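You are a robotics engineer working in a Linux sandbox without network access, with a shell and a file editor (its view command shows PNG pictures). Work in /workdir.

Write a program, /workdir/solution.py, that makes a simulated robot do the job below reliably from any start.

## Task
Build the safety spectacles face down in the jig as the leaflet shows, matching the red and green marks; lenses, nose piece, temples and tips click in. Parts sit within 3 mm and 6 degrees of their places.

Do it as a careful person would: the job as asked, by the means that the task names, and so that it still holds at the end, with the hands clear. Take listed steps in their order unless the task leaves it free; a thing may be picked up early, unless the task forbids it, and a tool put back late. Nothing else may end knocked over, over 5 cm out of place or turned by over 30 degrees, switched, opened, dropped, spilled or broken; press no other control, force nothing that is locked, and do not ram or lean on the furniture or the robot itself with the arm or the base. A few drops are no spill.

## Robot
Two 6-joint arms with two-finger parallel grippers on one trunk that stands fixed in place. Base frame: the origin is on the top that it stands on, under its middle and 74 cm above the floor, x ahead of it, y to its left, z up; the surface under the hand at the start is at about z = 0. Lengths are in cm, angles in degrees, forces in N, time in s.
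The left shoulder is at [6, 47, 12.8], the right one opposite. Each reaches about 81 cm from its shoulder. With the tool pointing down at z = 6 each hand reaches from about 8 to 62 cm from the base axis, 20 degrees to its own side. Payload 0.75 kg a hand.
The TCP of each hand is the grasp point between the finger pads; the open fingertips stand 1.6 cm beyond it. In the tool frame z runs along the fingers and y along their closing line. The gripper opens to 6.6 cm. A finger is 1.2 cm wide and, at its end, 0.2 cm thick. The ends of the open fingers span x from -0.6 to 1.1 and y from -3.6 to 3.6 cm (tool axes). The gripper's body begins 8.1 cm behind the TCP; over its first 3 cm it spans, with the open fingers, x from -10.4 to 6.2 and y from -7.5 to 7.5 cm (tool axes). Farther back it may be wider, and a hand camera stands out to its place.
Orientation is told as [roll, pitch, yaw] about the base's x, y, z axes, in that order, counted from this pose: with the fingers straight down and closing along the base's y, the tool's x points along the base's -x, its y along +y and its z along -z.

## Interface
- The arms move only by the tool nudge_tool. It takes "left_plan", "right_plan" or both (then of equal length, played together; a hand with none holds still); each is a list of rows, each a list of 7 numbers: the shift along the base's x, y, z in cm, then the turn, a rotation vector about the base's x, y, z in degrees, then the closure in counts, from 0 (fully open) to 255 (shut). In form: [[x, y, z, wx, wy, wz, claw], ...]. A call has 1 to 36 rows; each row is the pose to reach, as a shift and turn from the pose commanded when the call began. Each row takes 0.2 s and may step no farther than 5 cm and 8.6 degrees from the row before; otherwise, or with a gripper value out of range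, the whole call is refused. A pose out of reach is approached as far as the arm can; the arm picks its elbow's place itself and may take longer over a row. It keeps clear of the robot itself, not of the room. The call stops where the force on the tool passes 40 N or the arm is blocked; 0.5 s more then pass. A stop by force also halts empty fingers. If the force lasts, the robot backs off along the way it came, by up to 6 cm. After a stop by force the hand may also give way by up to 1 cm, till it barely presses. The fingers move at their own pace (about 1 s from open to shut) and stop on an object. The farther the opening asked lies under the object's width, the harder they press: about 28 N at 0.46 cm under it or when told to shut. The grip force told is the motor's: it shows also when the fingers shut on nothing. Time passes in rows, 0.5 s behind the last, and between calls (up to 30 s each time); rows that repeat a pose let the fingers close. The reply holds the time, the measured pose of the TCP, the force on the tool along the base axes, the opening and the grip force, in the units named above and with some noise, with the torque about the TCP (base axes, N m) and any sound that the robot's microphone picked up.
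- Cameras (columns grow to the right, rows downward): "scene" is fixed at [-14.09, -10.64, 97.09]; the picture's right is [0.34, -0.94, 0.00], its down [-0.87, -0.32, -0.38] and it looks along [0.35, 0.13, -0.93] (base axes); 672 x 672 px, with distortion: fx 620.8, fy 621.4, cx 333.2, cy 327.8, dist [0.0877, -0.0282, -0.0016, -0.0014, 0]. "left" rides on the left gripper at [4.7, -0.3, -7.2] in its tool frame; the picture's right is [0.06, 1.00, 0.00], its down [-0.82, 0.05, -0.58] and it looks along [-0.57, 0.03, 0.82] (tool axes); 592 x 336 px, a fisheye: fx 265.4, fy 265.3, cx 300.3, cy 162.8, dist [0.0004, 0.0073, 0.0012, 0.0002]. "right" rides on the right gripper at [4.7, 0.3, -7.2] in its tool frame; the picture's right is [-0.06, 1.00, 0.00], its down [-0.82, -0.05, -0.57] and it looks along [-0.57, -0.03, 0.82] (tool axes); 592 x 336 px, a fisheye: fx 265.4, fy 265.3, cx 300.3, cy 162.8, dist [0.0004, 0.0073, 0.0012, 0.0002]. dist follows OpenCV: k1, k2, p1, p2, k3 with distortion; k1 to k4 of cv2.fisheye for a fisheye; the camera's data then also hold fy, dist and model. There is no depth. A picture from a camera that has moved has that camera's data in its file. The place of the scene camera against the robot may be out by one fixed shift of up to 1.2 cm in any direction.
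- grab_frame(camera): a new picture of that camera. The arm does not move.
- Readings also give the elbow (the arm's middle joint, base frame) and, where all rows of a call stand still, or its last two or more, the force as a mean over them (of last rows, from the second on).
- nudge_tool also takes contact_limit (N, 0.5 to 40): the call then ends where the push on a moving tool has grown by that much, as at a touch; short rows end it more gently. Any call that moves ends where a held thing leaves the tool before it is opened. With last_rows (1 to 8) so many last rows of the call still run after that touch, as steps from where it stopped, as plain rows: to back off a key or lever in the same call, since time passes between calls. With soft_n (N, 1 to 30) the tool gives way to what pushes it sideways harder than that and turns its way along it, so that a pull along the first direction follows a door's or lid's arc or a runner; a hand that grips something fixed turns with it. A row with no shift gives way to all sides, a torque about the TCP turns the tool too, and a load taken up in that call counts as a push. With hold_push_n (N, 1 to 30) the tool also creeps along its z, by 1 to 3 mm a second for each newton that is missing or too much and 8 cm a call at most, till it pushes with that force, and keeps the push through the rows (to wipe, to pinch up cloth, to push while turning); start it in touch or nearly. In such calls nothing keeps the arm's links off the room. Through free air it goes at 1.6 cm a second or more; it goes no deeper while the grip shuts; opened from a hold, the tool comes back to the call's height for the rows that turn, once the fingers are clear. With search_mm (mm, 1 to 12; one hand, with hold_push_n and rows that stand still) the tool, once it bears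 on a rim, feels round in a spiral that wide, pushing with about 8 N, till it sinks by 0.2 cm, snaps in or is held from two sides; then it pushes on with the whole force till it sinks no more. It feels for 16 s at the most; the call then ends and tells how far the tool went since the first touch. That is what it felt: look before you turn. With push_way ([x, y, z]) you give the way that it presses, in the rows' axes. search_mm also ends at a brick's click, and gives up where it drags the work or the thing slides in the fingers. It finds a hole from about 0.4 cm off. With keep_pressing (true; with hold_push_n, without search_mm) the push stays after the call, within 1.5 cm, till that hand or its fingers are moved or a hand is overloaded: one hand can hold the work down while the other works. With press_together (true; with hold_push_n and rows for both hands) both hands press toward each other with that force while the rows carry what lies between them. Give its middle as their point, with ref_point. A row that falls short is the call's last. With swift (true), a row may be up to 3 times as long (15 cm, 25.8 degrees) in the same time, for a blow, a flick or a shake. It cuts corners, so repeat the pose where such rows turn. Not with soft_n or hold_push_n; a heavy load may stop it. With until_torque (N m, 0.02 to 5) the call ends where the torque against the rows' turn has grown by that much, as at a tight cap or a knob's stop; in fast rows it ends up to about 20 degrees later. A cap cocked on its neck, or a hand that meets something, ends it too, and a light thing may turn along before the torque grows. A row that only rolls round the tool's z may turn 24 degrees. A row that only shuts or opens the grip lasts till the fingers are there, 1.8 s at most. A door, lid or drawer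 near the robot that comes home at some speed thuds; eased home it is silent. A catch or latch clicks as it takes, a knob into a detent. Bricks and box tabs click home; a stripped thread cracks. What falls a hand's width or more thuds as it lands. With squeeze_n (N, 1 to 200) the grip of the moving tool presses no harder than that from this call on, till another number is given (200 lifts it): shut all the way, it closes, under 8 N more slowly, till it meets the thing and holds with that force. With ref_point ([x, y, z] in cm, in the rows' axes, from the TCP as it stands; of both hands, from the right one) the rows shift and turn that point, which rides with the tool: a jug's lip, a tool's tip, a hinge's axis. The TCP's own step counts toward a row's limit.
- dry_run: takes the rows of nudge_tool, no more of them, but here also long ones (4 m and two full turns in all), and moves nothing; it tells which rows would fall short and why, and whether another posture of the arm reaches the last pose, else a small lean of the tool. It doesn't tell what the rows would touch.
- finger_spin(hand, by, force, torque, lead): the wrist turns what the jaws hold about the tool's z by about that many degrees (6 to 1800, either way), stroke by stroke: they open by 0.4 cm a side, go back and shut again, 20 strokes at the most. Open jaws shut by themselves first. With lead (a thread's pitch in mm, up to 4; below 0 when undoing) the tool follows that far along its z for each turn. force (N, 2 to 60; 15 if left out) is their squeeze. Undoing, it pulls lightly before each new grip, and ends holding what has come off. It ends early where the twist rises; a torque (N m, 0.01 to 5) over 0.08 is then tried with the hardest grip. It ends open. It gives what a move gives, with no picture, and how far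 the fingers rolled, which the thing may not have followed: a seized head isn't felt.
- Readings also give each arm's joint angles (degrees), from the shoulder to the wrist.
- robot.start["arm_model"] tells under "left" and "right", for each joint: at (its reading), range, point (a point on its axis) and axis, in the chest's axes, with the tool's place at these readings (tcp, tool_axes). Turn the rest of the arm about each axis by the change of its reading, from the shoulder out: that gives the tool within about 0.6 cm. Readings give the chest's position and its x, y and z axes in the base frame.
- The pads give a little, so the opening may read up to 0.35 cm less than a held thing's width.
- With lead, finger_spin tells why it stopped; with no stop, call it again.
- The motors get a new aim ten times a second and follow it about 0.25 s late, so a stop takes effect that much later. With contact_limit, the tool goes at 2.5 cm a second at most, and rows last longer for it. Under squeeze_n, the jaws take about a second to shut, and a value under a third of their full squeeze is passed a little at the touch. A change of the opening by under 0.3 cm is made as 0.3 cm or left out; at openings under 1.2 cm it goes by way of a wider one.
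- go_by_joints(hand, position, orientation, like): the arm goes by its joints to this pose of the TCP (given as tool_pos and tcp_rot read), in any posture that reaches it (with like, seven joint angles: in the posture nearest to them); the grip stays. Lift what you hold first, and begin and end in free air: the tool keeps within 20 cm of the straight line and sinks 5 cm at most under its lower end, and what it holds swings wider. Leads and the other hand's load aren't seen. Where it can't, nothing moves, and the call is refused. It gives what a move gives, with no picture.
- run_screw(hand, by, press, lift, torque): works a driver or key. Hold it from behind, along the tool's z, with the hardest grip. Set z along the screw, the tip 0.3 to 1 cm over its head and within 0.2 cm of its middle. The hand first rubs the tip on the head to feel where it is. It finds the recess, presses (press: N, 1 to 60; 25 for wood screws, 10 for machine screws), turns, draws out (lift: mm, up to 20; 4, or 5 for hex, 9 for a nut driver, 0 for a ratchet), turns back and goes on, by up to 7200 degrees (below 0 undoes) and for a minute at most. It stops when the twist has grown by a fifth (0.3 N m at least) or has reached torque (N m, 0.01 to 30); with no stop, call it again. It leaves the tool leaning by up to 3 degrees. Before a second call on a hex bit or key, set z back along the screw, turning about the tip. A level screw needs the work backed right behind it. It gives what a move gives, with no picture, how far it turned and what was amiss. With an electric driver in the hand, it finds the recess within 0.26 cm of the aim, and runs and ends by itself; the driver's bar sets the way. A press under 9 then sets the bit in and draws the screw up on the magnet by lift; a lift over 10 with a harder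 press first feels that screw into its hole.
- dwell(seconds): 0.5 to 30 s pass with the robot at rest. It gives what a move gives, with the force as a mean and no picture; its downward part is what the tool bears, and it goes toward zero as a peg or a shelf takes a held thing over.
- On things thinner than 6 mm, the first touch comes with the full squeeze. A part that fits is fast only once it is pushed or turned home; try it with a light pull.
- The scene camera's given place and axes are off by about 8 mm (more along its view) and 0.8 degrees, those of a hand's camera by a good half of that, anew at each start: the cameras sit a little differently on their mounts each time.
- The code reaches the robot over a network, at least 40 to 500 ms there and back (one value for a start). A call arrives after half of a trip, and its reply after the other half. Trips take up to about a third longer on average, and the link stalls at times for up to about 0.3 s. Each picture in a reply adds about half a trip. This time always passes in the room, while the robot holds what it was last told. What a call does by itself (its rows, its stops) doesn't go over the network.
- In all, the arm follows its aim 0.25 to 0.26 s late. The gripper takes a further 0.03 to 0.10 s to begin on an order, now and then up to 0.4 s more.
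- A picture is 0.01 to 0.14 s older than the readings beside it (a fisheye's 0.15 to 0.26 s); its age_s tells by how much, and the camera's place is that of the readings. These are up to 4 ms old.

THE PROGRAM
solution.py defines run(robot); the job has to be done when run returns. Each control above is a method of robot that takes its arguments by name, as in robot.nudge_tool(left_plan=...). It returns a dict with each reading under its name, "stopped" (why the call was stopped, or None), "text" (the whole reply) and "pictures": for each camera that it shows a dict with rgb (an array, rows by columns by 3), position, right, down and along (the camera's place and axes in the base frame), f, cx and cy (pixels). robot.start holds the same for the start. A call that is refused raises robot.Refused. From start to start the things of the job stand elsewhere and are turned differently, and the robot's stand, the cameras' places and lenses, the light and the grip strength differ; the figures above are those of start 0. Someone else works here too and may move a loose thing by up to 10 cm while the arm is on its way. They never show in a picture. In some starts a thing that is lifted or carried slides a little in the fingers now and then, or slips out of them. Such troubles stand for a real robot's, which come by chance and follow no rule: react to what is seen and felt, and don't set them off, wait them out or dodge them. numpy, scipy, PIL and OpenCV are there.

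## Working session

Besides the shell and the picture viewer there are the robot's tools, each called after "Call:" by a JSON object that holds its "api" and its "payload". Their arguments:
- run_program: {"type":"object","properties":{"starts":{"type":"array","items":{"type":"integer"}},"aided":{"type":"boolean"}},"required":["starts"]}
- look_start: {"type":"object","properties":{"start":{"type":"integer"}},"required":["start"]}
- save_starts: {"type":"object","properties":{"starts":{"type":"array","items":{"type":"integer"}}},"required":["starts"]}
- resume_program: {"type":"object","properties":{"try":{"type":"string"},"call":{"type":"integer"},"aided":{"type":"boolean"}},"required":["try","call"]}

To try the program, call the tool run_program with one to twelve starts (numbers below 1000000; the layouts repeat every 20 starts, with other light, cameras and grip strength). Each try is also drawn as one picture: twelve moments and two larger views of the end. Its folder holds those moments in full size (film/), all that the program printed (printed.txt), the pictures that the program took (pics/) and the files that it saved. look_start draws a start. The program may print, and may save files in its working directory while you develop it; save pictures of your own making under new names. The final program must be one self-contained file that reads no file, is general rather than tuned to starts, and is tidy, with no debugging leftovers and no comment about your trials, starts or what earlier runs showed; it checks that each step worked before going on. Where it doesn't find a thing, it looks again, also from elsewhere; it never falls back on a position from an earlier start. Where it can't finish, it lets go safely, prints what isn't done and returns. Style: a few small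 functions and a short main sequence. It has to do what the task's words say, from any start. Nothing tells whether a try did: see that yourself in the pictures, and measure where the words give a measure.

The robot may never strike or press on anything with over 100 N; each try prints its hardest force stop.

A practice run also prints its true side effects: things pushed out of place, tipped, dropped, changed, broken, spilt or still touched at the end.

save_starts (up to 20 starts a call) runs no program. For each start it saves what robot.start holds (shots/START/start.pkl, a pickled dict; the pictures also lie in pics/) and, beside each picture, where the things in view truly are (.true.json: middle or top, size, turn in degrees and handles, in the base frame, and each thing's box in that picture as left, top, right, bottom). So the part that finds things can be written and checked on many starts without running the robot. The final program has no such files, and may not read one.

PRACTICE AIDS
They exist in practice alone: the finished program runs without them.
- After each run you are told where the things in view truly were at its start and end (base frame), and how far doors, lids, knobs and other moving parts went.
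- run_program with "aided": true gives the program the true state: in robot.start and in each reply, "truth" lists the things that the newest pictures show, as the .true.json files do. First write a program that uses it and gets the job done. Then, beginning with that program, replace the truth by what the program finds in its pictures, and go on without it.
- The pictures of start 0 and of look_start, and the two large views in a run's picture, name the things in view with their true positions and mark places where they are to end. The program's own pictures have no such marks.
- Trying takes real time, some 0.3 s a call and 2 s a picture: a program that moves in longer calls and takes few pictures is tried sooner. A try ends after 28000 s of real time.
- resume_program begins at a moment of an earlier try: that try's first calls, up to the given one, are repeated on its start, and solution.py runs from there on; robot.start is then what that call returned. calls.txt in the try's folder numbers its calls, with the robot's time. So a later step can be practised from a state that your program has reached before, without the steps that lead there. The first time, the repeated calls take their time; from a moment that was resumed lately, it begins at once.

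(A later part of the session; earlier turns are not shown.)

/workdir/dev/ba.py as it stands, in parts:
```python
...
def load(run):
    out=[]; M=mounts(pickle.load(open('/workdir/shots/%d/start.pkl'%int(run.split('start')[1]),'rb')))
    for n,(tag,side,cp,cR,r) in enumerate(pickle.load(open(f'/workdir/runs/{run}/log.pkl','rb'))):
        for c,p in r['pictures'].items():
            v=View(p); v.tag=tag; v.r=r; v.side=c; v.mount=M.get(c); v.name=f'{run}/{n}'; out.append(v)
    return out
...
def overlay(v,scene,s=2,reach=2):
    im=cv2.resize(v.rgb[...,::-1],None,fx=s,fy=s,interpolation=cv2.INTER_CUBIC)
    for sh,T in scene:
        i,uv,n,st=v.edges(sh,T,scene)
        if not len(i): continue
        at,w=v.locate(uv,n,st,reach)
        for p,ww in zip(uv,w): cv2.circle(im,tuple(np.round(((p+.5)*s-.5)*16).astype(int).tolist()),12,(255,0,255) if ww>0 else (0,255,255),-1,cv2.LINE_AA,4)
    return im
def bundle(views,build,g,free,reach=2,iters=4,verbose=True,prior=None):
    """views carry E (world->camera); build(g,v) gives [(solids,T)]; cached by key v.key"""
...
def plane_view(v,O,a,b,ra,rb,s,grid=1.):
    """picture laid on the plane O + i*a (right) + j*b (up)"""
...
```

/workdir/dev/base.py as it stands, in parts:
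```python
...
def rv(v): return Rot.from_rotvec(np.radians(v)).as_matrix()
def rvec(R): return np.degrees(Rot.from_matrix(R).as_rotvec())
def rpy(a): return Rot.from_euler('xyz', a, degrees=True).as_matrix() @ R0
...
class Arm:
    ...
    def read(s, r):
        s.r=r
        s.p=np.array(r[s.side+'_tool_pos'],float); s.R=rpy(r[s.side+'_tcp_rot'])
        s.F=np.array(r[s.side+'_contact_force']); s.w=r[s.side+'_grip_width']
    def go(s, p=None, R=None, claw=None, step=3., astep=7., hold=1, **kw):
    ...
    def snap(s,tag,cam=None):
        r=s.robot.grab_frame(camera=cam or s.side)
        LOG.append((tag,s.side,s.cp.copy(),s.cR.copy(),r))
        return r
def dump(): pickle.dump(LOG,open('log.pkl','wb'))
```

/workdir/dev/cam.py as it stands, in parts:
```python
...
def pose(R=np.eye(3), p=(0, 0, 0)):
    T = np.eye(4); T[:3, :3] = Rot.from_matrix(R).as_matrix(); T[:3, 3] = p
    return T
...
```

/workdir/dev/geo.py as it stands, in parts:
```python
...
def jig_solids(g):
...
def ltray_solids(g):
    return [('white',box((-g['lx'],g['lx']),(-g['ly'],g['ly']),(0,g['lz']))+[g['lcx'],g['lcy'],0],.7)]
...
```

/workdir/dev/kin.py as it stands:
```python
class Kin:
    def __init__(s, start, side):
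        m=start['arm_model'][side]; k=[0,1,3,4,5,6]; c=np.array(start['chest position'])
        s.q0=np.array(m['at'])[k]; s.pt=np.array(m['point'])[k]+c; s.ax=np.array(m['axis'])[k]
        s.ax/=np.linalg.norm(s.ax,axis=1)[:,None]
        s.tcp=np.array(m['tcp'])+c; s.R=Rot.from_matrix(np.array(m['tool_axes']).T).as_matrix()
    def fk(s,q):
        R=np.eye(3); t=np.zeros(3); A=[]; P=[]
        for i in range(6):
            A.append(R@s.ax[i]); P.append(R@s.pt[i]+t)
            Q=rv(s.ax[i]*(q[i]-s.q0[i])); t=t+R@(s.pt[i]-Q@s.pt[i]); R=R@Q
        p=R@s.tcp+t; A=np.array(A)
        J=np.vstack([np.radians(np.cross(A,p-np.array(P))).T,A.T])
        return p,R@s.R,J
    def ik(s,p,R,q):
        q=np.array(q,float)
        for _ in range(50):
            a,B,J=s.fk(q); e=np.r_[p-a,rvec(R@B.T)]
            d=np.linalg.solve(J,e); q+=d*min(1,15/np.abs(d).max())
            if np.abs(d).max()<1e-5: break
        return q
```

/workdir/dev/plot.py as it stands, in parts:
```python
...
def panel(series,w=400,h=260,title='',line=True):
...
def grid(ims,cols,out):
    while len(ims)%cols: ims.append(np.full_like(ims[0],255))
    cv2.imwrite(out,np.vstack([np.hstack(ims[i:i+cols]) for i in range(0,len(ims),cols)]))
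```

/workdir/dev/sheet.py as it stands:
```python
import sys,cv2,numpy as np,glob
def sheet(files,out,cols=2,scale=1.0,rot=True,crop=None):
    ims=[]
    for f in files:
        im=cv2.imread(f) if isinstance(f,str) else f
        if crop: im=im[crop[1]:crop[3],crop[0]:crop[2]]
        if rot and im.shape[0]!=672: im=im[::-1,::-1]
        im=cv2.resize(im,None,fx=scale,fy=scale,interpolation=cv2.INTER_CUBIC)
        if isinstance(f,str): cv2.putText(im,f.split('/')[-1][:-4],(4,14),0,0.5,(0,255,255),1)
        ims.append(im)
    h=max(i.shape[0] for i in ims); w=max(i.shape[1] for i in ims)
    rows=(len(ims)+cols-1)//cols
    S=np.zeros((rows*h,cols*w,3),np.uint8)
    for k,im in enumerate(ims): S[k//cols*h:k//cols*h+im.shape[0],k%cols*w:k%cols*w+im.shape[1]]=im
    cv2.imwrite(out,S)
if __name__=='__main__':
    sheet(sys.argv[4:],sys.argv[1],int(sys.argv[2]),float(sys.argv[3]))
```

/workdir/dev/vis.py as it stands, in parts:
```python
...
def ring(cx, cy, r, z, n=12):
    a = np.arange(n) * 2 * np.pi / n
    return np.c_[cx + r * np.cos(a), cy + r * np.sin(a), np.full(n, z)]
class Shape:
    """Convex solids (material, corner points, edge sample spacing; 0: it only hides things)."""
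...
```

View /tmp/a.png

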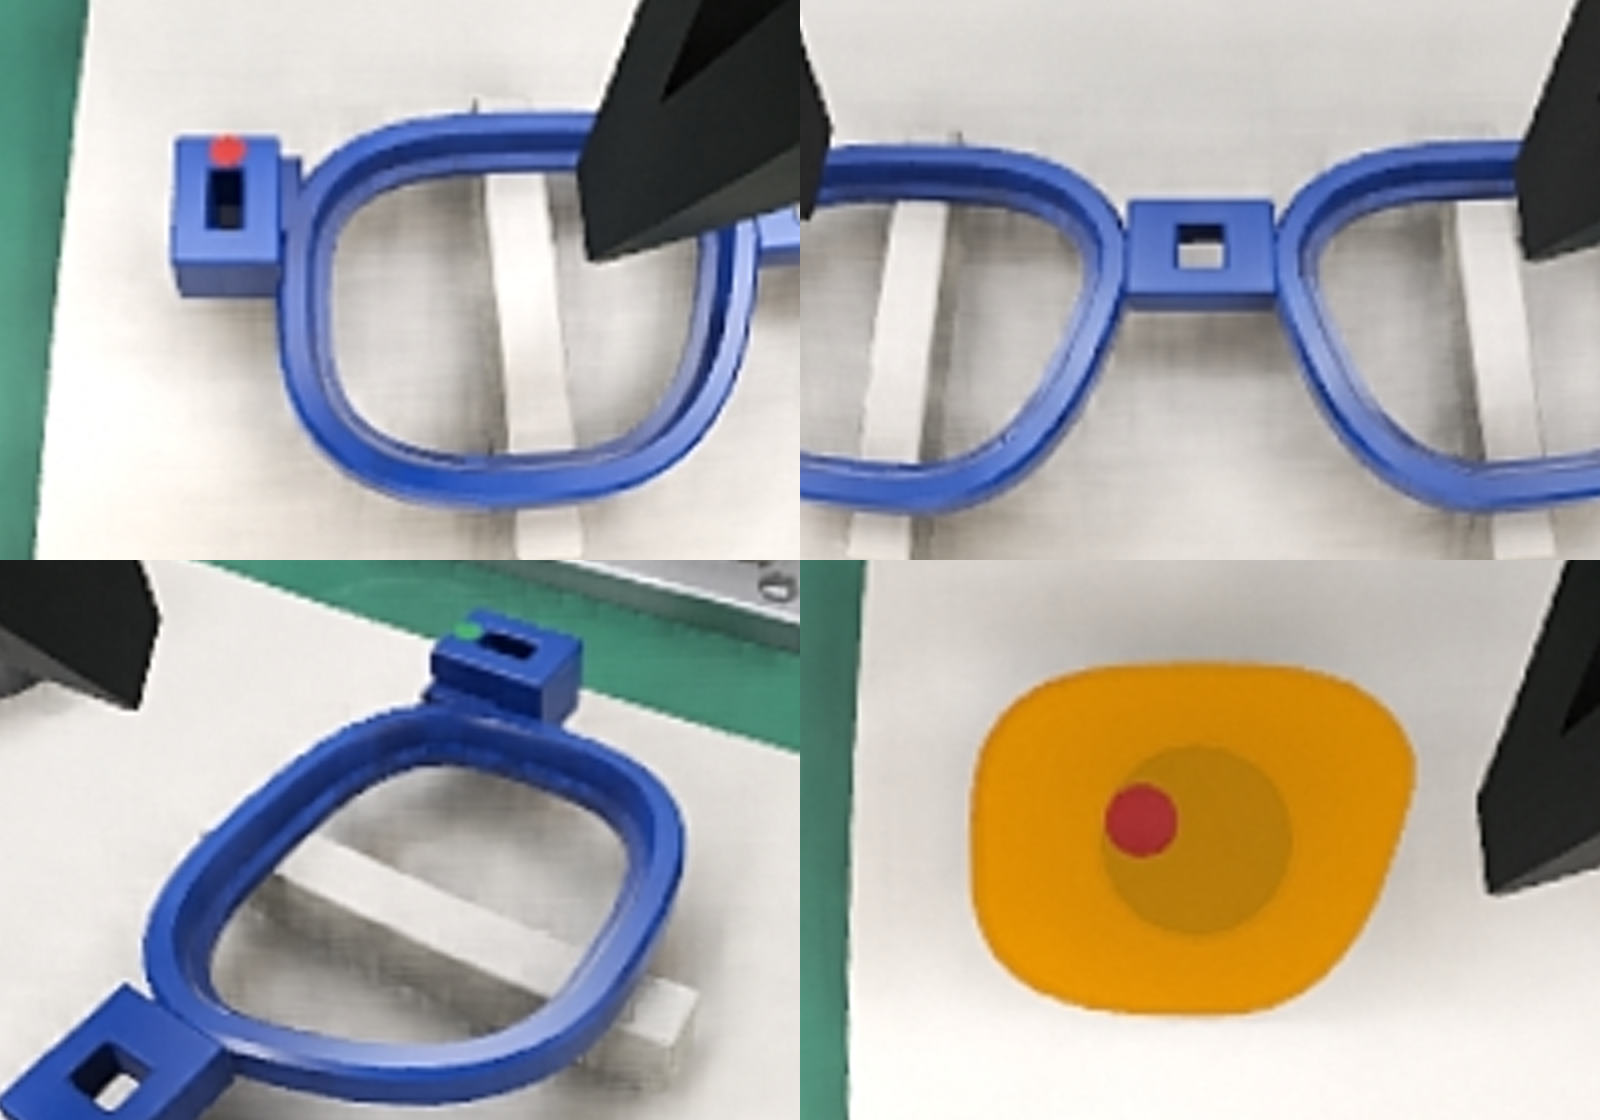

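```bash
cd /workdir; cat > dev/z2.py <<'EOF'
exec(open('/workdir/dev/ba.py').read())
V=[v for r in ('003_start0',) for v in load(r)]
Es=pickle.load(open('/workdir/dev/E2.pkl','rb')); g2=pickle.load(open('/workdir/dev/g2.pkl','rb'))
V=[v for v in V if v.name in Es and v.tag=='left']
for v in V: v.E=Es[v.name]
N=20; A=np.arange(N)*2*np.pi/N
def sup(a,b,p): return (abs(np.cos(A)/a)**p+abs(np.sin(A)/b)**p)**(-1/p)
r0=sup(1.95,2.5,3); r0=r0*np.where((np.sin(A)<0),1-.17*np.exp(-((A-4.1)/.5)**2),1)
g=dict(g2); g.update({'r%d'%i:r for i,r in enumerate(r0)}); g.update({'o%d'%i:r+.4 for i,r in enumerate(r0)}); g.update({'i%d'%i:r-.2 for i,r in enumerate(r0)})
g.update(lz0=2.8,lz1=3.05,Lx=6,Ly=30,Gx=6.2,Gy=20,Gyaw=-2,ldx=.2,ldy=.65,ldr=.4,ldz=3.1,fx=-3.5,fy=25,fz=2.4,rc=3.7,rh=.55,rw=.33,lh=.15,
 ex0=.25,ex1=1.8,ey0=6.75,ey1=7.75,eh=1.1,sx0=.65,sx1=1.4,sy0=7.03,sy1=7.43,bx0=.3,bx1=1.55,by=.85,bh=.55,hx0=.66,hx1=1.25,hy_=.3,fdx=1.6,fdy=7.2,fdr=.18)
def prism(P,z): return np.vstack([np.c_[P,np.full(len(P),h)] for h in z])
U=np.c_[np.cos(A),np.sin(A)]
def lens(g,s,m):
    P=U*np.array([g['r%d'%i] for i in range(N)])[:,None]*[1,s]
    return [('amber',prism(P,(g['lz0'],g['lz1'])),.3),(m,prism(ring(g['ldx'],s*g['ldy'],g['ldr'],0)[:,:2],(g['lz1'],g['ldz'])),.2)]
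def frame(g):
    S=[('blue',box((g['bx0'],g['bx1']),(-g['by'],g['by']),(0,g['bh'])),.15),('hole',box((g['hx0'],g['hx1']),(-g['hy_'],g['hy_']),(.1,g['bh']+.002)),.1)]
    for s,m in ((1,'red'),(-1,'green')):
        O=(U*np.array([g['o%d'%i] for i in range(N)])[:,None]+[0,g['rc']])*[1,s]
        M=(U*np.array([g['o%d'%i]-g['rw'] for i in range(N)])[:,None]+[0,g['rc']])*[1,s]
        I=(U*np.array([g['i%d'%i] for i in range(N)])[:,None]+[0,g['rc']])*[1,s]
        for i in range(N):
            k=[i,(i+1)%N]
            S+=[('blue',prism(np.vstack([O[k],M[k]]),(0,g['rh'])),.3),('blue',prism(np.vstack([I[k],M[k]]),(0,g['lh'])),.3)]
        S+=[('blue',box((g['ex0'],g['ex1']),(s*g['ey0'],s*g['ey1']),(0,g['eh'])),.15),('hole',box((g['sx0'],g['sx1']),(s*g['sy0'],s*g['sy1']),(.5,g['eh']+.002)),.1),
            (m,prism(ring(g['fdx'],s*g['fdy'],g['fdr'],0)[:,:2],(g['eh'],g['eh']+.01)),.1),('blue',box((g['ex0']+.1,g['ex1']-.1),(s*6.4,s*g['ey0']),(0,.5)),0)]
    return S
I4=np.eye(4)
build=lambda g,v=None:[(jig_solids(g),I4),(ltray_solids(g),I4),(lens(g,1,'red'),pose(p=[g['Lx'],g['Ly'],0])),(lens(g,-1,'green'),pose(rv([0,0,g['Gyaw']]),[g['Gx'],g['Gy'],0])),(frame(g),pose(p=[g['fx'],g['fy'],g['fz']]))]
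free=[k for k in g if k not in g2 and k not in ('Lx','Ly','fx','fz','rc','rw')]
for reach in (5,4,3,2): g=bundle(V,build,g,free,reach,2,reach<3)
pickle.dump(g,open('/workdir/dev/g3.pkl','wb'))
shp=[(Shape(s),T) for s,T in build(g)]
sheet([overlay(v,[(s,v.E@T) for s,T in shp],3)[50:700,200:1500] for v in [V[i] for i in (2,12)]],'/tmp/a.png',1,1.)
EOF
time python dev/z2.py
```

```text
rms 0.259 w/n 0.72 r0=1.974(0.009) r1=2.070(0.010) r2=2.340(0.009) r3=2.626(0.008) r4=2.638(0.007) r5=2.540(0.006) r6=2.626(0.006) r7=2.577(0.006) r8=2.276(0.007) r9=2.009(0.008) r10=1.919(0.007) r11=1.989(0.008) r12=2.033(0.007) r13=2.035(0.007) r14=2.064(0.006) r15=2.193(0.006) r16=2.554(0.006) r17=2.575(0.007) r18=2.320(0.009) r19=2.065(0.010) o0=2.387(0.006) o1=2.507(0.007) o2=2.776(0.007) o3=3.040(0.009) o4=3.064(0.051) o5=2.980(0.006) o6=3.044(0.006) o7=3.042(0.006) o8=2.767(0.005) o9=2.464(0.007) o10=2.395(0.005) o11=2.452(0.005) o12=2.503(0.005) o13=2.501(0.005) o14=2.519(0.006) o15=2.661(0.006) o16=3.101(0.020) o17=3.017(0.007) o18=2.777(0.007) o19=2.506(0.007) i0=1.821(0.007) i1=1.901(0.008) i2=2.154(0.007) i3=2.451(0.008) i4=2.465(0.006) i5=2.373(0.005) i6=2.465(0.005) i7=2.435(0.006) i8=2.147(0.006) i9=1.884(0.007) i10=1.799(0.006) i11=1.868(0.008) i12=1.929(0.008) i13=1.931(0.007) i14=1.955(0.008) i15=2.089(0.008) i16=2.417(0.008) i17=2.429(0.008) i18=2.152(0.008) i19=1.893(0.009) lz0=2.659(0.005) lz1=3.073(0.005) Gx=6.246(0.003) Gy=20.081(0.005) Gyaw=-2.118(0.155) ldx=0.200(0.006) ldy=0.626(0.004) ldr=0.412(0.003) ldz=3.025(0.015) fy=25.025(0.002) rh=0.553(0.005) lh=0.224(0.010) ex0=0.233(0.003) ex1=1.786(0.004) ey0=6.626(0.006) ey1=7.813(0.003) eh=1.094(0.003) sx0=0.630(0.004) sx1=1.373(0.010) sy0=7.020(0.003) sy1=7.417(0.004) bx0=0.328(0.004) bx1=1.590(0.006) by=0.894(0.006)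 bh=0.588(0.009) hx0=0.645(0.006) hx1=1.236(0.006) hy_=0.304(0.004) fdx=1.583(0.005) fdy=7.232(0.003) fdr=0.191(0.002)
real	0m10.291s
user	0m11.592s
sys	0m0.277s
```

View /tmp/a.png

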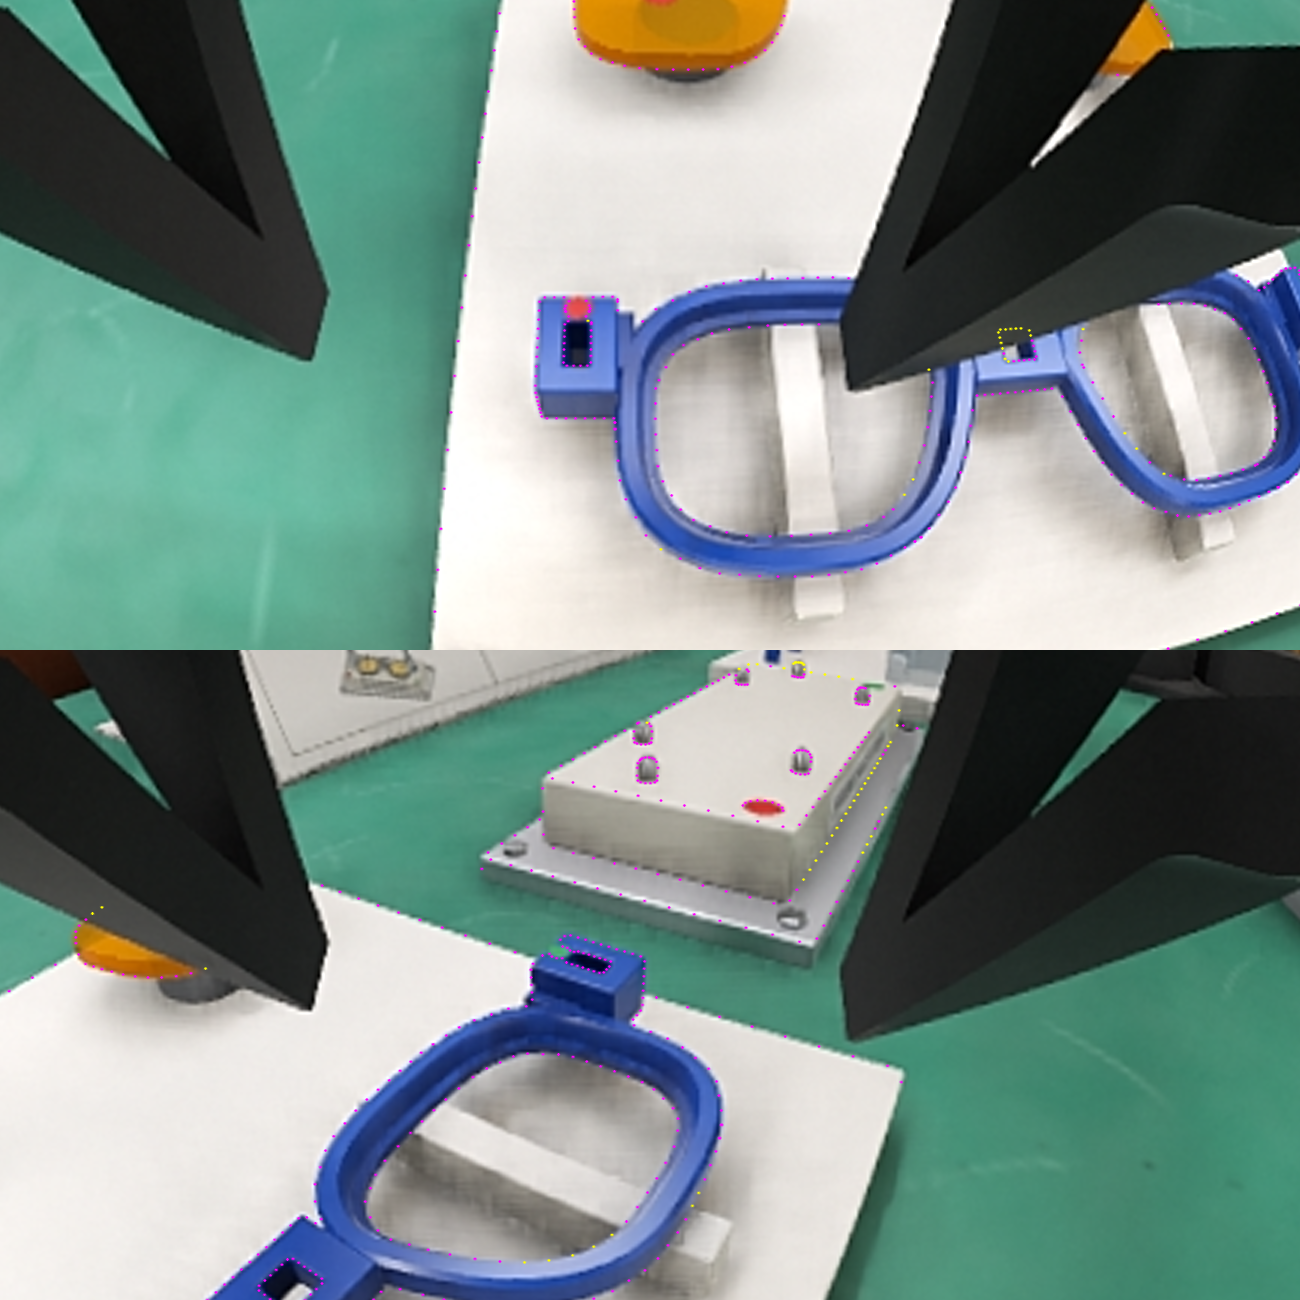

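```bash
cd /workdir; cat > dev/z1.py <<'EOF'
exec(open('/workdir/dev/ba.py').read())
V=[v for r in ('004_start0',) for v in load(r)]
Es=pickle.load(open('/workdir/dev/E2.pkl','rb'))
V=[v for v in V if v.name in Es]
for v in V: v.E=Es[v.name]
X,Y,Z=np.eye(3)
ims=[plane_view(V[k],[0,-22.5,0],X,Z,(-6.5,-1),(.5,6),70,.5) for k in (6,7)]+[plane_view(V[8],[0,-32.5,0],X,Z,(1,6.5),(1,7),70,.5),plane_view(V[8],[0,-27.5,0],X,Z,(1,6.5),(1,7),70,.5)]
ims+=[plane_view(V[k],[-2.5,0,0],-Y,Z,(20,25.5),(.5,6),70,.5) for k in (4,)]+[plane_view(V[k],[0,0,3],-Y,X,(20,25.5),(-6.5,-1),70,.5) for k in (3,5)]+[plane_view(V[8],[0,-22.5,0],X,Z,(0,10),(1,12.5),36,1)]
sheet(ims,'/tmp/a.png',4,1.,rot=False)
EOF
python dev/z1.py
```

```text
(no output)
```

View /tmp/a.png

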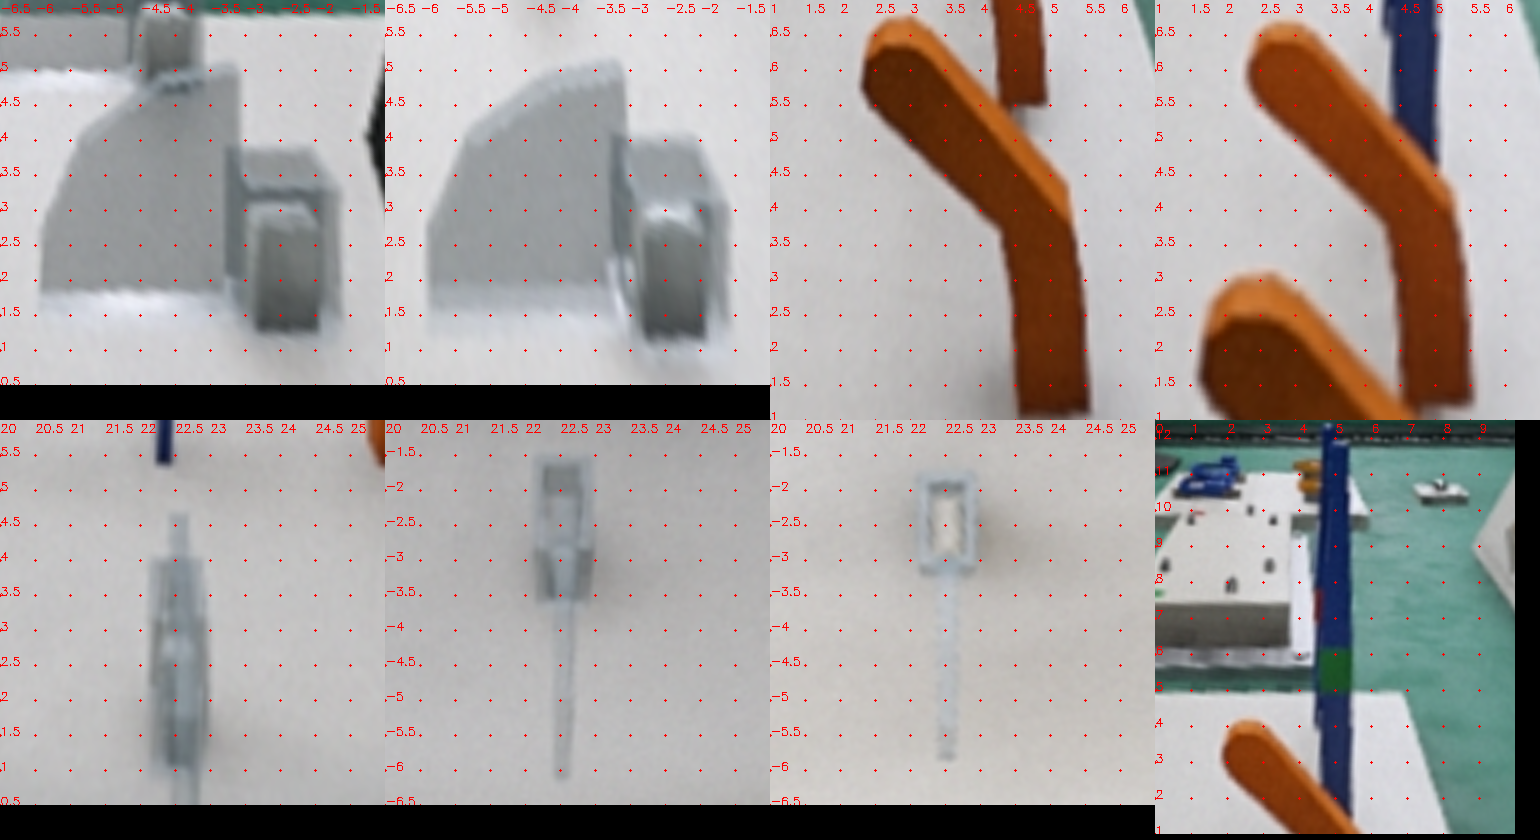

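```bash
cd /workdir; cat > dev/z3.py <<'EOF'
exec(open('/workdir/dev/ba.py').read())
from plot import *
D,s=pickle.load(open('runs/006_start0/d.pkl','rb')); K=Kin(s,'left')
ims=[]
for j in [0,1,2,3,4]:
    d=[x for x in D if x[0]==j]
    qc=np.array([K.ik(x[1],x[2],K.q0) for x in d]); q=np.array([K.ik(x[3],x[4],K.q0) for x in d])
    ims.append(panel([(qc[:,j]-qc[0,j],q[:,j]-qc[0,j])],500,330,'joint %d'%j))
d=[x for x in D if x[0]=='s']; P=np.array([x[3] for x in d]); ims.append(panel([(np.arange(len(d)),P[:,k]-P[0,k]) for k in range(3)],500,330,'creep'))
grid(ims,3,'/tmp/a.png'); print(np.diff([x[-1] for x in D[:10]]), K.fk(q[0])[2])
EOF
python dev/z3.py
```

```text
[1.1 1.  1.  1.  1.  1.  1.  1.  1. ] [[-0.68 -0.02 -0.23 -0.3  -0.16  0.  ]
 [-0.35  0.04  0.45 -0.15  0.31  0.  ]
 [-0.   -0.76 -0.5  -0.    0.    0.  ]
 [ 0.    0.89  0.89 -0.43  0.89 -0.  ]
 [ 0.    0.46  0.46  0.85  0.46 -0.  ]
 [-1.    0.    0.    0.31  0.    1.  ]]
```

View /tmp/a.png

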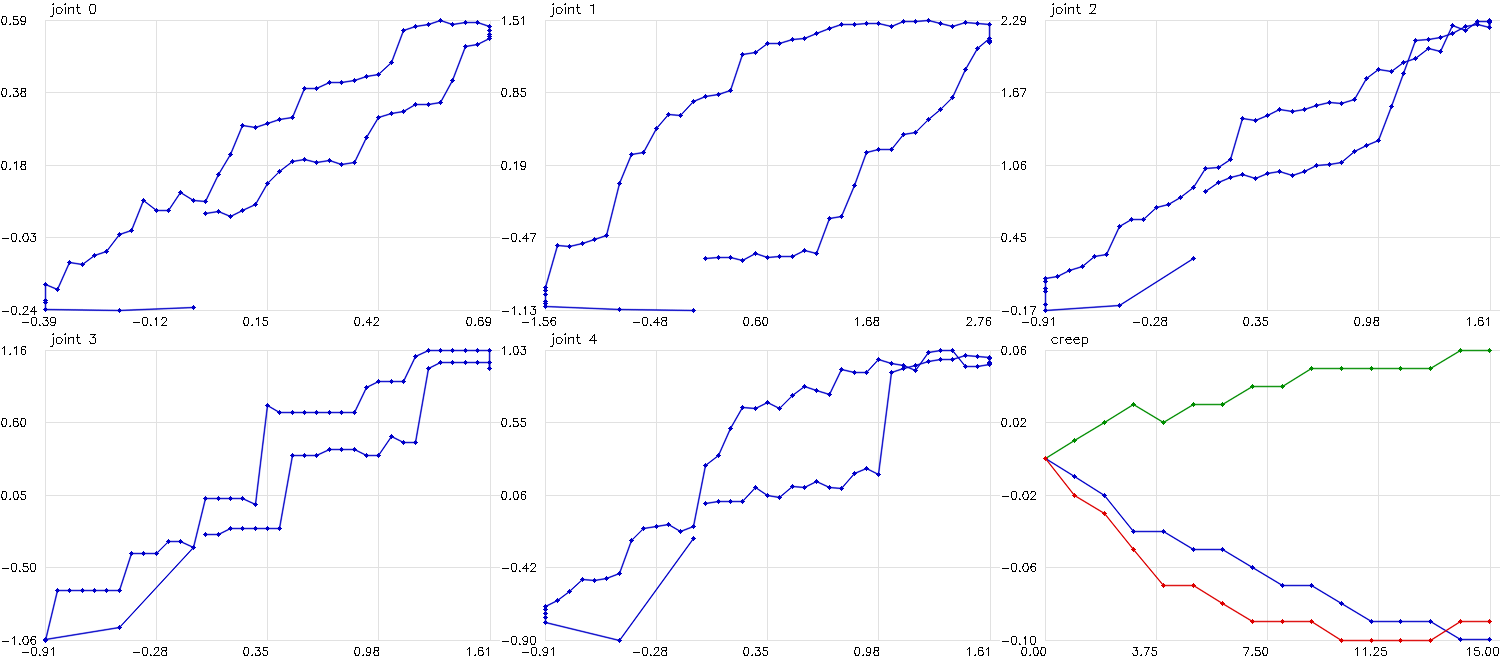

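```bash
cd /workdir; cat > dev/e6.py <<'EOF'
def play(A,K,Q,**kw):
    rows=[]
    for q in Q:
        p,R,_=K.fk(q); rows.append([float(x) for x in (*(p-A.cp),*rvec(R@A.cR.T),A.claw)])
    r=A.robot.nudge_tool(**{A.side+'_plan':rows},**kw); A.cp,A.cR=p,R; A.read(r); return r
def run(robot):
    L=Arm(robot,'left'); A=Arm(robot,'right')
    L.go([24,30,22],rpy([0,0,0])); A.go([25,-25,24],rpy([0,0,0]))
    L.go([27,10,9],rpy([0,0,0]))
    for c in (0,60,120,180,220,255):
        L.go(claw=c,hold=6); L.snap(('fing',L.w))
    A.go([27,-36,12],rpy([0,0,0]))
    for c in (0,60,120,180,220,255,0):
        A.go(claw=c,hold=6); A.snap(('fing',A.w))
    L.go([27,8,12],rpy([0,0,0]),claw=120)
    A.go([27,-22,24],rpy([0,-30,90]))
    for p in ([27,-6,12],[21,-6,12],[33,-6,14]):
        A.go(p,rpy([0,-65,90]),hold=2); A.snap(('body',L.p.copy(),L.R.copy(),L.w))
    A.go([27,-22,24],rpy([0,-30,90])); A.go([25,-25,24],rpy([0,0,0]))
    dump()
    K=Kin(robot.start,'left'); rng=np.random.default_rng(0); D=[]
    R=rpy([0,-30,0]); L.go([27,8,9],R)
    dead=np.array([.15,1.2,.4,.3,.3,.3])
    for mode in 'ABCDE':
        for t in range(4):
            tgt=np.array([27,8,9])+rng.uniform(-1,1,3); qt=K.ik(tgt,R,K.q0); qc=qt.copy(); errs=[]
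            for it in range(7):
                if mode=='A': Q=[qc]*2
                if mode=='B': Q=[qc+(-1)**k*(dead*2+.5)*(1-k/8) for k in range(9)]
                if mode=='C': Q=[qc+(-1)**(k//2)*(dead*1.5+.3)*(1-(k//2)/8) for k in range(17)]
                b=np.array([1,-1,-1,1,1,1])*(dead*2+[.5,1,1,1.5,1.5,1.5])
                if mode=='D': Q=[qc+b]*3+[qc]*2
                if mode=='E': Q=[qc+b]*3+[qc+b*k for k in (.6,.3,.1,0,0)]
                play(L,K,Q); q=K.ik(L.p,L.R,qt); errs.append(L.p-tgt); D.append((mode,t,it,qc.copy(),q,qt))
                qc=qc+(qt-q)*(1 if it==0 else .7)
            print(mode,t,' '.join('(%.0f %.0f %.0f)'%tuple(e*100) for e in errs))
    pickle.dump((D,{k:v for k,v in robot.start.items() if k!='pictures'}),open('d.pkl','wb'))
EOF
cat dev/base.py dev/kin.py dev/e6.py > solution.py
```

```text
(no output)
```

Call:
{"api": "run_program", "payload": {"starts": [0,20], "aided": true}}

```text
start 0: the program crashed; ended at 88 s after 70 calls; force stops 0; side effects: none; picture: runs/007_start0/film.png
truly, at the start (base frame, cm): frame front middle [22.5, 27.0, 3.0], turned -90.0 degrees; side shield middle [22.1, -15.5, 3.2], turned -90.0 degrees; side shield middle [22.1, -20.5, 3.2], turned -90.0 degrees; red-dot lens middle [32.0, 32.0, 2.8], turned -90.0 degrees; red-band temple middle [31.0, -15.5, 6.2], turned -90.0 degrees; ear tip middle [29.9, -25.5, 4.0], turned -90.0 degrees; green-dot lens middle [32.2, 22.0, 2.8], turned -92.0 degrees; green-band temple middle [31.0, -20.5, 6.2], turned -90.0 degrees; ear tip middle [29.9, -30.5, 4.0], turned -90.0 degrees; nose piece middle [30.6, -38.3, 0.8], turned 94.0 degrees; leaflet middle [51.0, -10.6, 13.3], turned -93.0 degrees; steel test ball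 middle [44.0, 29.0, 1.2], turned -90.0 degrees
truly, at the end (base frame, cm): frame front middle [22.5, 27.0, 3.0], turned -90.0 degrees; side shield middle [22.1, -15.5, 3.2], turned -90.0 degrees; side shield middle [22.1, -20.5, 3.2], turned -90.0 degrees; red-dot lens middle [32.0, 32.0, 2.8], turned -90.0 degrees; red-band temple middle [31.0, -15.5, 6.2], turned -90.0 degrees; ear tip middle [29.9, -25.5, 4.0], turned -90.0 degrees; green-dot lens middle [32.2, 22.0, 2.8], turned -92.0 degrees; green-band temple middle [31.0, -20.5, 6.2], turned -90.0 degrees; ear tip middle [29.9, -30.5, 4.0], turned -90.0 degrees; nose piece middle [30.6, -38.3, 0.8], turned 94.0 degrees; steel test ball middle [44.0, 29.0, 1.2], turned -90.0 degrees; leaflet middle [51.0, -10.6, 13.3], turned -93.0 degrees
A 0 (-13 45 29) (-4 15 2) (3 -8 2) (4 -10 2) (-13 -8 -9) (-2 -8 -6) (-2 -7 -7)
A 1 (15 27 -73) (-9 27 -11) (-8 17 5) (-6 2 21) (-6 -1 24) (-6 -2 28) (-6 -6 30)
A 2 (-15 14 92) (-10 30 -33) (-5 5 -28) (3 2 -17) (3 4 -13) (4 -3 -12) (4 -3 -14)
A 3 (-21 12 22) (-3 24 18) (-7 20 8) (3 11 1) (11 -10 5) (12 -12 5) (17 -15 11)
Traceback (most recent call last):
  File "solution.py", line 93, in run
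    play(L,K,Q); q=K.ik(L.p,L.R,qt); errs.append(L.p-tgt); D.append((mode,t,it,qc.copy(),q,qt))
    ~~~~^^^^^^^
  File "solution.py", line 64, in play
    r=A.robot.nudge_tool(**{A.side+'_plan':rows},**kw); A.cp,A.cR=p,R; A.read(r); return r
Refused: row 2 steps farther than a row can; nothing moved

start 20: the program crashed; ended at 99 s after 70 calls; force stops 0; side effects: none; picture: runs/007_start20/film.png
truly, at the start (base frame, cm): frame front middle [22.5, 27.0, 3.0], turned -90.0 degrees; side shield middle [22.1, -15.5, 3.2], turned -90.0 degrees; side shield middle [22.1, -20.5, 3.2], turned -90.0 degrees; red-dot lens middle [32.0, 32.0, 2.8], turned -90.0 degrees; red-band temple middle [31.0, -15.5, 6.2], turned -90.0 degrees; ear tip middle [29.9, -25.5, 4.0], turned -90.0 degrees; green-dot lens middle [32.2, 22.0, 2.8], turned -92.0 degrees; green-band temple middle [31.0, -20.5, 6.2], turned -90.0 degrees; ear tip middle [29.9, -30.5, 4.0], turned -90.0 degrees; nose piece middle [30.6, -38.3, 0.8], turned 94.0 degrees; steel test ball middle [44.0, 29.0, 1.2], turned -90.0 degrees; leaflet middle [51.0, -10.6, 13.3], turned -93.0 degrees
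truly, at the end (base frame, cm): frame front middle [22.5, 27.0, 3.0], turned -90.0 degrees; side shield middle [22.1, -15.5, 3.2], turned -90.0 degrees; side shield middle [22.1, -20.5, 3.2], turned -90.0 degrees; red-dot lens middle [32.0, 32.0, 2.8], turned -90.0 degrees; red-band temple middle [31.0, -15.5, 6.2], turned -90.0 degrees; ear tip middle [29.9, -25.5, 4.0], turned -90.0 degrees; green-dot lens middle [32.2, 22.0, 2.8], turned -92.0 degrees; green-band temple middle [31.0, -20.5, 6.2], turned -90.0 degrees; ear tip middle [29.9, -30.5, 4.0], turned -90.0 degrees; nose piece middle [30.6, -38.3, 0.8], turned 94.0 degrees; steel test ball middle [44.0, 29.0, 1.2], turned -90.0 degrees; leaflet middle [51.0, -10.6, 13.3], turned -93.0 degrees
A 0 (-21 40 44) (-13 10 -12) (-3 -4 -6) (2 -4 -5) (5 -5 -4) (6 -6 -3) (7 -6 -3)
A 1 (-7 9 -78) (-23 10 -15) (-15 20 -12) (-5 12 0) (3 -7 22) (5 -9 25) (7 -8 28)
A 2 (-22 10 76) (-5 27 -35) (2 9 -21) (3 3 -10) (4 3 -8) (5 1 -8) (4 -10 -9)
A 3 (-27 11 34) (2 24 18) (5 25 -22) (10 5 -6) (10 3 -4) (-8 -4 -7) (2 -1 2)
Traceback (most recent call last):
  File "solution.py", line 93, in run
    play(L,K,Q); q=K.ik(L.p,L.R,qt); errs.append(L.p-tgt); D.append((mode,t,it,qc.copy(),q,qt))
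    ~~~~^^^^^^^
  File "solution.py", line 64, in play
    r=A.robot.nudge_tool(**{A.side+'_plan':rows},**kw); A.cp,A.cR=p,R; A.read(r); return r
Refused: row 2 steps farther than a row can; nothing moved
```

```bash
cd /workdir; cat > dev/e7.py <<'EOF'
def play(A,K,Q,**kw):
    rows=[]
    for q in Q:
        p,R,_=K.fk(q); rows.append([float(x) for x in (*(p-A.cp),*rvec(R@A.cR.T),A.claw)])
    r=A.robot.nudge_tool(**{A.side+'_plan':rows},**kw); A.cp,A.cR=p,R; A.read(r); return r
def run(robot):
    L=Arm(robot,'left'); A=Arm(robot,'right')
    A.go([25,-25,24],rpy([0,0,0]))
    K=Kin(robot.start,'left'); rng=np.random.default_rng(0); D=[]
    R=rpy([0,-30,0]); L.go([27,8,9],R)
    dead=np.array([.15,1.2,.4,.3,.3,.3]); sg=np.array([1,-1,1,1,-1,1])
    for mode in 'BCDEF':
        for t in range(4):
            tgt=np.array([27,8,9])+rng.uniform(-1,1,3); qt=K.ik(tgt,R,K.q0); qc=qt.copy(); errs=[]
            for it in range(7):
                if mode=='B': Q=[qc+(-1)**k*sg*(dead*1.5+.5)*(1-k/8) for k in range(9)]
                if mode=='C': Q=[qc+(-1)**(k//2)*sg*(dead*1.3+.3)*(1-(k//2)/8) for k in range(17)]
                b=np.array([1,-1,-1,1,1,1])*(dead*2+[.5,.5,.8,1,1,1])
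                if mode=='D': Q=[qc+b]*3+[qc]*2
                if mode=='E': Q=[qc+b]*3+[qc+b*k for k in (.6,.3,.1,0,0)]
                if mode=='F': Q=[qc+(-1)**k*sg*(dead+.3) for k in range(8)]+[qc]
                play(L,K,Q); q=K.ik(L.p,L.R,qt); errs.append(L.p-tgt); D.append((mode,t,it,qc.copy(),q,qt))
                qc=qc+(qt-q)*(1 if it==0 else .7)
            print(mode,t,' '.join('(%.0f %.0f %.0f)'%tuple(e*100) for e in errs))
    pickle.dump((D,{k:v for k,v in robot.start.items() if k!='pictures'}),open('d.pkl','wb'))
EOF
cat dev/base.py dev/kin.py dev/e7.py > solution.py; P=runs/007_start0/pics; ls $P | grep png | tr '\n' ' '; python dev/sheet.py /tmp/a.png 3 1.0 $(ls $P/*.png | sed -n '4p;7p;9p;10p;13p;15p;17,19p')
```

```text
000_left.png 000_right.png 000_scene.png 006_left.png 008_left.png 011_left.png 013_left.png 015_left.png 018_left.png 021_right.png 024_right.png 026_right.png 028_right.png 031_right.png 033_right.png 036_right.png 041_right.png 043_right.png 045_right.png 
```

Call:
{"api": "run_program", "payload": {"starts": [0,20], "aided": true}}

```text
start 0: the program crashed; ended at 230 s after 87 calls; force stops 0; side effects: none; picture: runs/008_start0/film.png
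truly, at the start (base frame, cm): frame front middle [22.5, 27.0, 3.0], turned -90.0 degrees; side shield middle [22.1, -15.5, 3.2], turned -90.0 degrees; side shield middle [22.1, -20.5, 3.2], turned -90.0 degrees; red-dot lens middle [32.0, 32.0, 2.8], turned -90.0 degrees; red-band temple middle [31.0, -15.5, 6.2], turned -90.0 degrees; ear tip middle [29.9, -25.5, 4.0], turned -90.0 degrees; green-dot lens middle [32.2, 22.0, 2.8], turned -92.0 degrees; green-band temple middle [31.0, -20.5, 6.2], turned -90.0 degrees; ear tip middle [29.9, -30.5, 4.0], turned -90.0 degrees; nose piece middle [30.6, -38.3, 0.8], turned 94.0 degrees; leaflet middle [51.0, -10.6, 13.3], turned -93.0 degrees; steel test ball middle [44.0, 29.0, 1.2], turned -90.0 degrees
truly, at the end (base frame, cm): frame front middle [22.5, 27.0, 3.0], turned -90.0 degrees; side shield middle [22.1, -15.5, 3.2], turned -90.0 degrees; side shield middle [22.1, -20.5, 3.2], turned -90.0 degrees; red-dot lens middle [32.0, 32.0, 2.8], turned -90.0 degrees; red-band temple middle [31.0, -15.5, 6.2], turned -90.0 degrees; ear tip middle [29.9, -25.5, 4.0], turned -90.0 degrees; green-dot lens middle [32.2, 22.0, 2.8], turned -92.0 degrees; green-band temple middle [31.0, -20.5, 6.2], turned -90.0 degrees; ear tip middle [29.9, -30.5, 4.0], turned -90.0 degrees; nose piece middle [30.6, -38.3, 0.8], turned 94.0 degrees; steel test ball middle [44.0, 29.0, 1.2], turned -90.0 degrees; leaflet middle [51.0, -10.6, 13.3], turned -93.0 degrees
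B 0 (-15 32 23) (-4 21 -20) (6 1 -22) (4 -7 -7) (-11 -2 6) (5 5 10) (7 -8 6)
B 1 (-23 34 -48) (-5 4 42) (7 -1 26) (4 2 16) (4 -6 5) (8 -13 1) (-0 10 -10)
B 2 (-16 21 25) (-6 23 -24) (-3 -2 -2) (9 8 -13) (4 -10 14) (12 -8 -4) (-16 13 -19)
B 3 (-17 22 -7) (-4 19 1) (4 -1 6) (5 11 -1) (-16 -8 2) (4 5 1) (5 -5 4)
C 0 (-25 23 -11) (4 6 -9) (4 -2 -8) (-4 0 -15) (-2 5 5) (-2 9 18) (1 -21 6)
C 1 (-26 19 6) (8 -2 -11) (3 7 -1) (-3 1 -10) (-12 8 -12) (10 12 15) (5 -12 -5)
C 2 (-26 33 -20) (11 -13 15) (3 8 -1) (7 -6 -8) (-2 0 -1) (-9 -1 3) (-1 0 19)
C 3 (-23 15 -12) (-6 3 7) (4 15 -13) (-11 -9 -11) (13 2 11) (-13 -9 1) (26 9 -11)
D 0 (-22 17 75) (-16 -16 5) (-14 1 -10) (13 -6 13) (4 1 -8) (1 -2 -22) (-0 -13 15)
D 1 (-31 -29 77) (-1 16 -14) (6 16 11) (28 24 -12) (-5 -19 -4) (-8 -0 -8) (19 -4 2)
D 2 (-17 -4 77) (-7 6 -3) (17 15 -7) (-7 1 13) (-21 -22 8) (-11 -4 -1) (-13 -2 -19)
D 3 (-27 29 60) (-10 -13 10) (13 -1 8) (-0 -19 -4) (-2 1 7) (-25 2 4) (-2 -2 5)
Traceback (most recent call last):
  File "solution.py", line 81, in run
    play(L,K,Q); q=K.ik(L.p,L.R,qt); errs.append(L.p-tgt); D.append((mode,t,it,qc.copy(),q,qt))
    ~~~~^^^^^^^
  File "solution.py", line 64, in play
    r=A.robot.nudge_tool(**{A.side+'_plan':rows},**kw); A.cp,A.cR=p,R; A.read(r); return r
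Refused: row 1 steps farther than a row can; nothing moved

start 20: the program ran to its end; ended at 381 s after 142 calls; force stops 0; side effects: none; picture: runs/008_start20/film.png
truly, at the start (base frame, cm): frame front middle [22.5, 27.0, 3.0], turned -90.0 degrees; side shield middle [22.1, -15.5, 3.2], turned -90.0 degrees; side shield middle [22.1, -20.5, 3.2], turned -90.0 degrees; red-dot lens middle [32.0, 32.0, 2.8], turned -90.0 degrees; red-band temple middle [31.0, -15.5, 6.2], turned -90.0 degrees; ear tip middle [29.9, -25.5, 4.0], turned -90.0 degrees; green-dot lens middle [32.2, 22.0, 2.8], turned -92.0 degrees; green-band temple middle [31.0, -20.5, 6.2], turned -90.0 degrees; ear tip middle [29.9, -30.5, 4.0], turned -90.0 degrees; nose piece middle [30.6, -38.3, 0.8], turned 94.0 degrees; steel test ball middle [44.0, 29.0, 1.2], turned -90.0 degrees; leaflet middle [51.0, -10.6, 13.3], turned -93.0 degrees
truly, at the end (base frame, cm): frame front middle [22.5, 27.0, 3.0], turned -90.0 degrees; side shield middle [22.1, -15.5, 3.2], turned -90.0 degrees; side shield middle [22.1, -20.5, 3.2], turned -90.0 degrees; red-dot lens middle [32.0, 32.0, 2.8], turned -90.0 degrees; red-band temple middle [31.0, -15.5, 6.2], turned -90.0 degrees; ear tip middle [29.9, -25.5, 4.0], turned -90.0 degrees; green-dot lens middle [32.2, 22.0, 2.8], turned -92.0 degrees; green-band temple middle [31.0, -20.5, 6.2], turned -90.0 degrees; ear tip middle [29.9, -30.5, 4.0], turned -90.0 degrees; nose piece middle [30.6, -38.3, 0.8], turned 94.0 degrees; steel test ball middle [44.0, 29.0, 1.2], turned -90.0 degrees; leaflet middle [51.0, -10.6, 13.3], turned -93.0 degrees
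B 0 (-10 45 9) (-3 2 -10) (-5 -2 -8) (-0 -7 -1) (-2 -4 -9) (5 -1 -4) (-8 -4 -0)
B 1 (-20 29 -45) (12 7 36) (-0 -2 29) (-2 1 0) (-0 5 -11) (4 -1 -2) (-10 -4 1)
B 2 (-19 38 4) (12 -4 13) (-7 -12 -19) (3 13 -10) (-0 -3 2) (2 -3 13) (-0 4 -15)
B 3 (-12 14 23) (-9 15 -14) (1 6 -23) (4 6 -6) (1 5 -4) (2 5 3) (-0 -5 1)
C 0 (-15 25 -22) (-1 -3 -6) (1 2 -2) (1 3 2) (3 -3 7) (-3 11 -10) (-2 -10 4)
C 1 (-21 31 -18) (14 -6 5) (-10 -2 1) (-2 3 -7) (1 2 4) (2 -7 -8) (1 3 -0)
C 2 (-19 25 -13) (7 3 -3) (4 4 3) (-6 -1 0) (2 5 -17) (-5 6 1) (-1 1 3)
C 3 (-13 33 -14) (-8 -7 1) (-4 -3 -8) (-2 5 -0) (4 -5 9) (1 5 -0) (5 1 2)
D 0 (-25 12 69) (-2 0 4) (-1 -9 1) (-0 -10 -7) (-5 2 -0) (5 5 1) (-4 0 -4)
D 1 (-36 2 65) (-0 -1 5) (6 10 5) (-0 2 -3) (3 -7 8) (1 -3 -0) (-0 7 -1)
D 2 (-29 -2 71) (-5 3 10) (4 3 -12) (-4 8 11) (1 0 -0) (-1 0 5) (2 5 -5)
D 3 (-20 12 71) (-8 -7 4) (-6 -9 -1) (-2 6 -1) (6 3 -11) (-5 3 4) (-2 3 -0)
E 0 (-24 15 66) (1 -7 12) (-1 -3 9) (-2 1 -10) (6 -3 -1) (-5 -1 -4) (2 -1 6)
E 1 (-28 4 77) (0 1 -2) (8 4 -1) (-6 2 9) (-3 -0 -12) (1 1 10) (1 -2 -4)
E 2 (-18 14 60) (-5 -7 15) (-1 -1 8) (-5 -3 4) (3 3 9) (-4 -4 -5) (2 3 -14)
E 3 (-18 7 73) (-11 2 0) (-2 -4 9) (-3 12 -6) (4 -5 7) (-1 2 -5) (-0 -1 -2)
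F 0 (-2 28 -44) (-19 14 2) (1 -3 22) (9 7 14) (0 3 23) (0 -8 -1) (-5 -4 -4)
F 1 (-11 34 14) (1 5 -4) (6 4 -6) (-1 -2 -4) (-6 5 -7) (6 -1 -2) (-5 -4 -5)
F 2 (-0 43 6) (-15 1 -7) (-2 -12 1) (7 -3 5) (5 2 -4) (-2 3 -16) (-2 4 -2)
F 3 (-5 36 2) (-0 12 1) (-2 -4 -0) (1 -0 3) (-0 -8 -5) (4 1 -10) (-7 7 -8)
```

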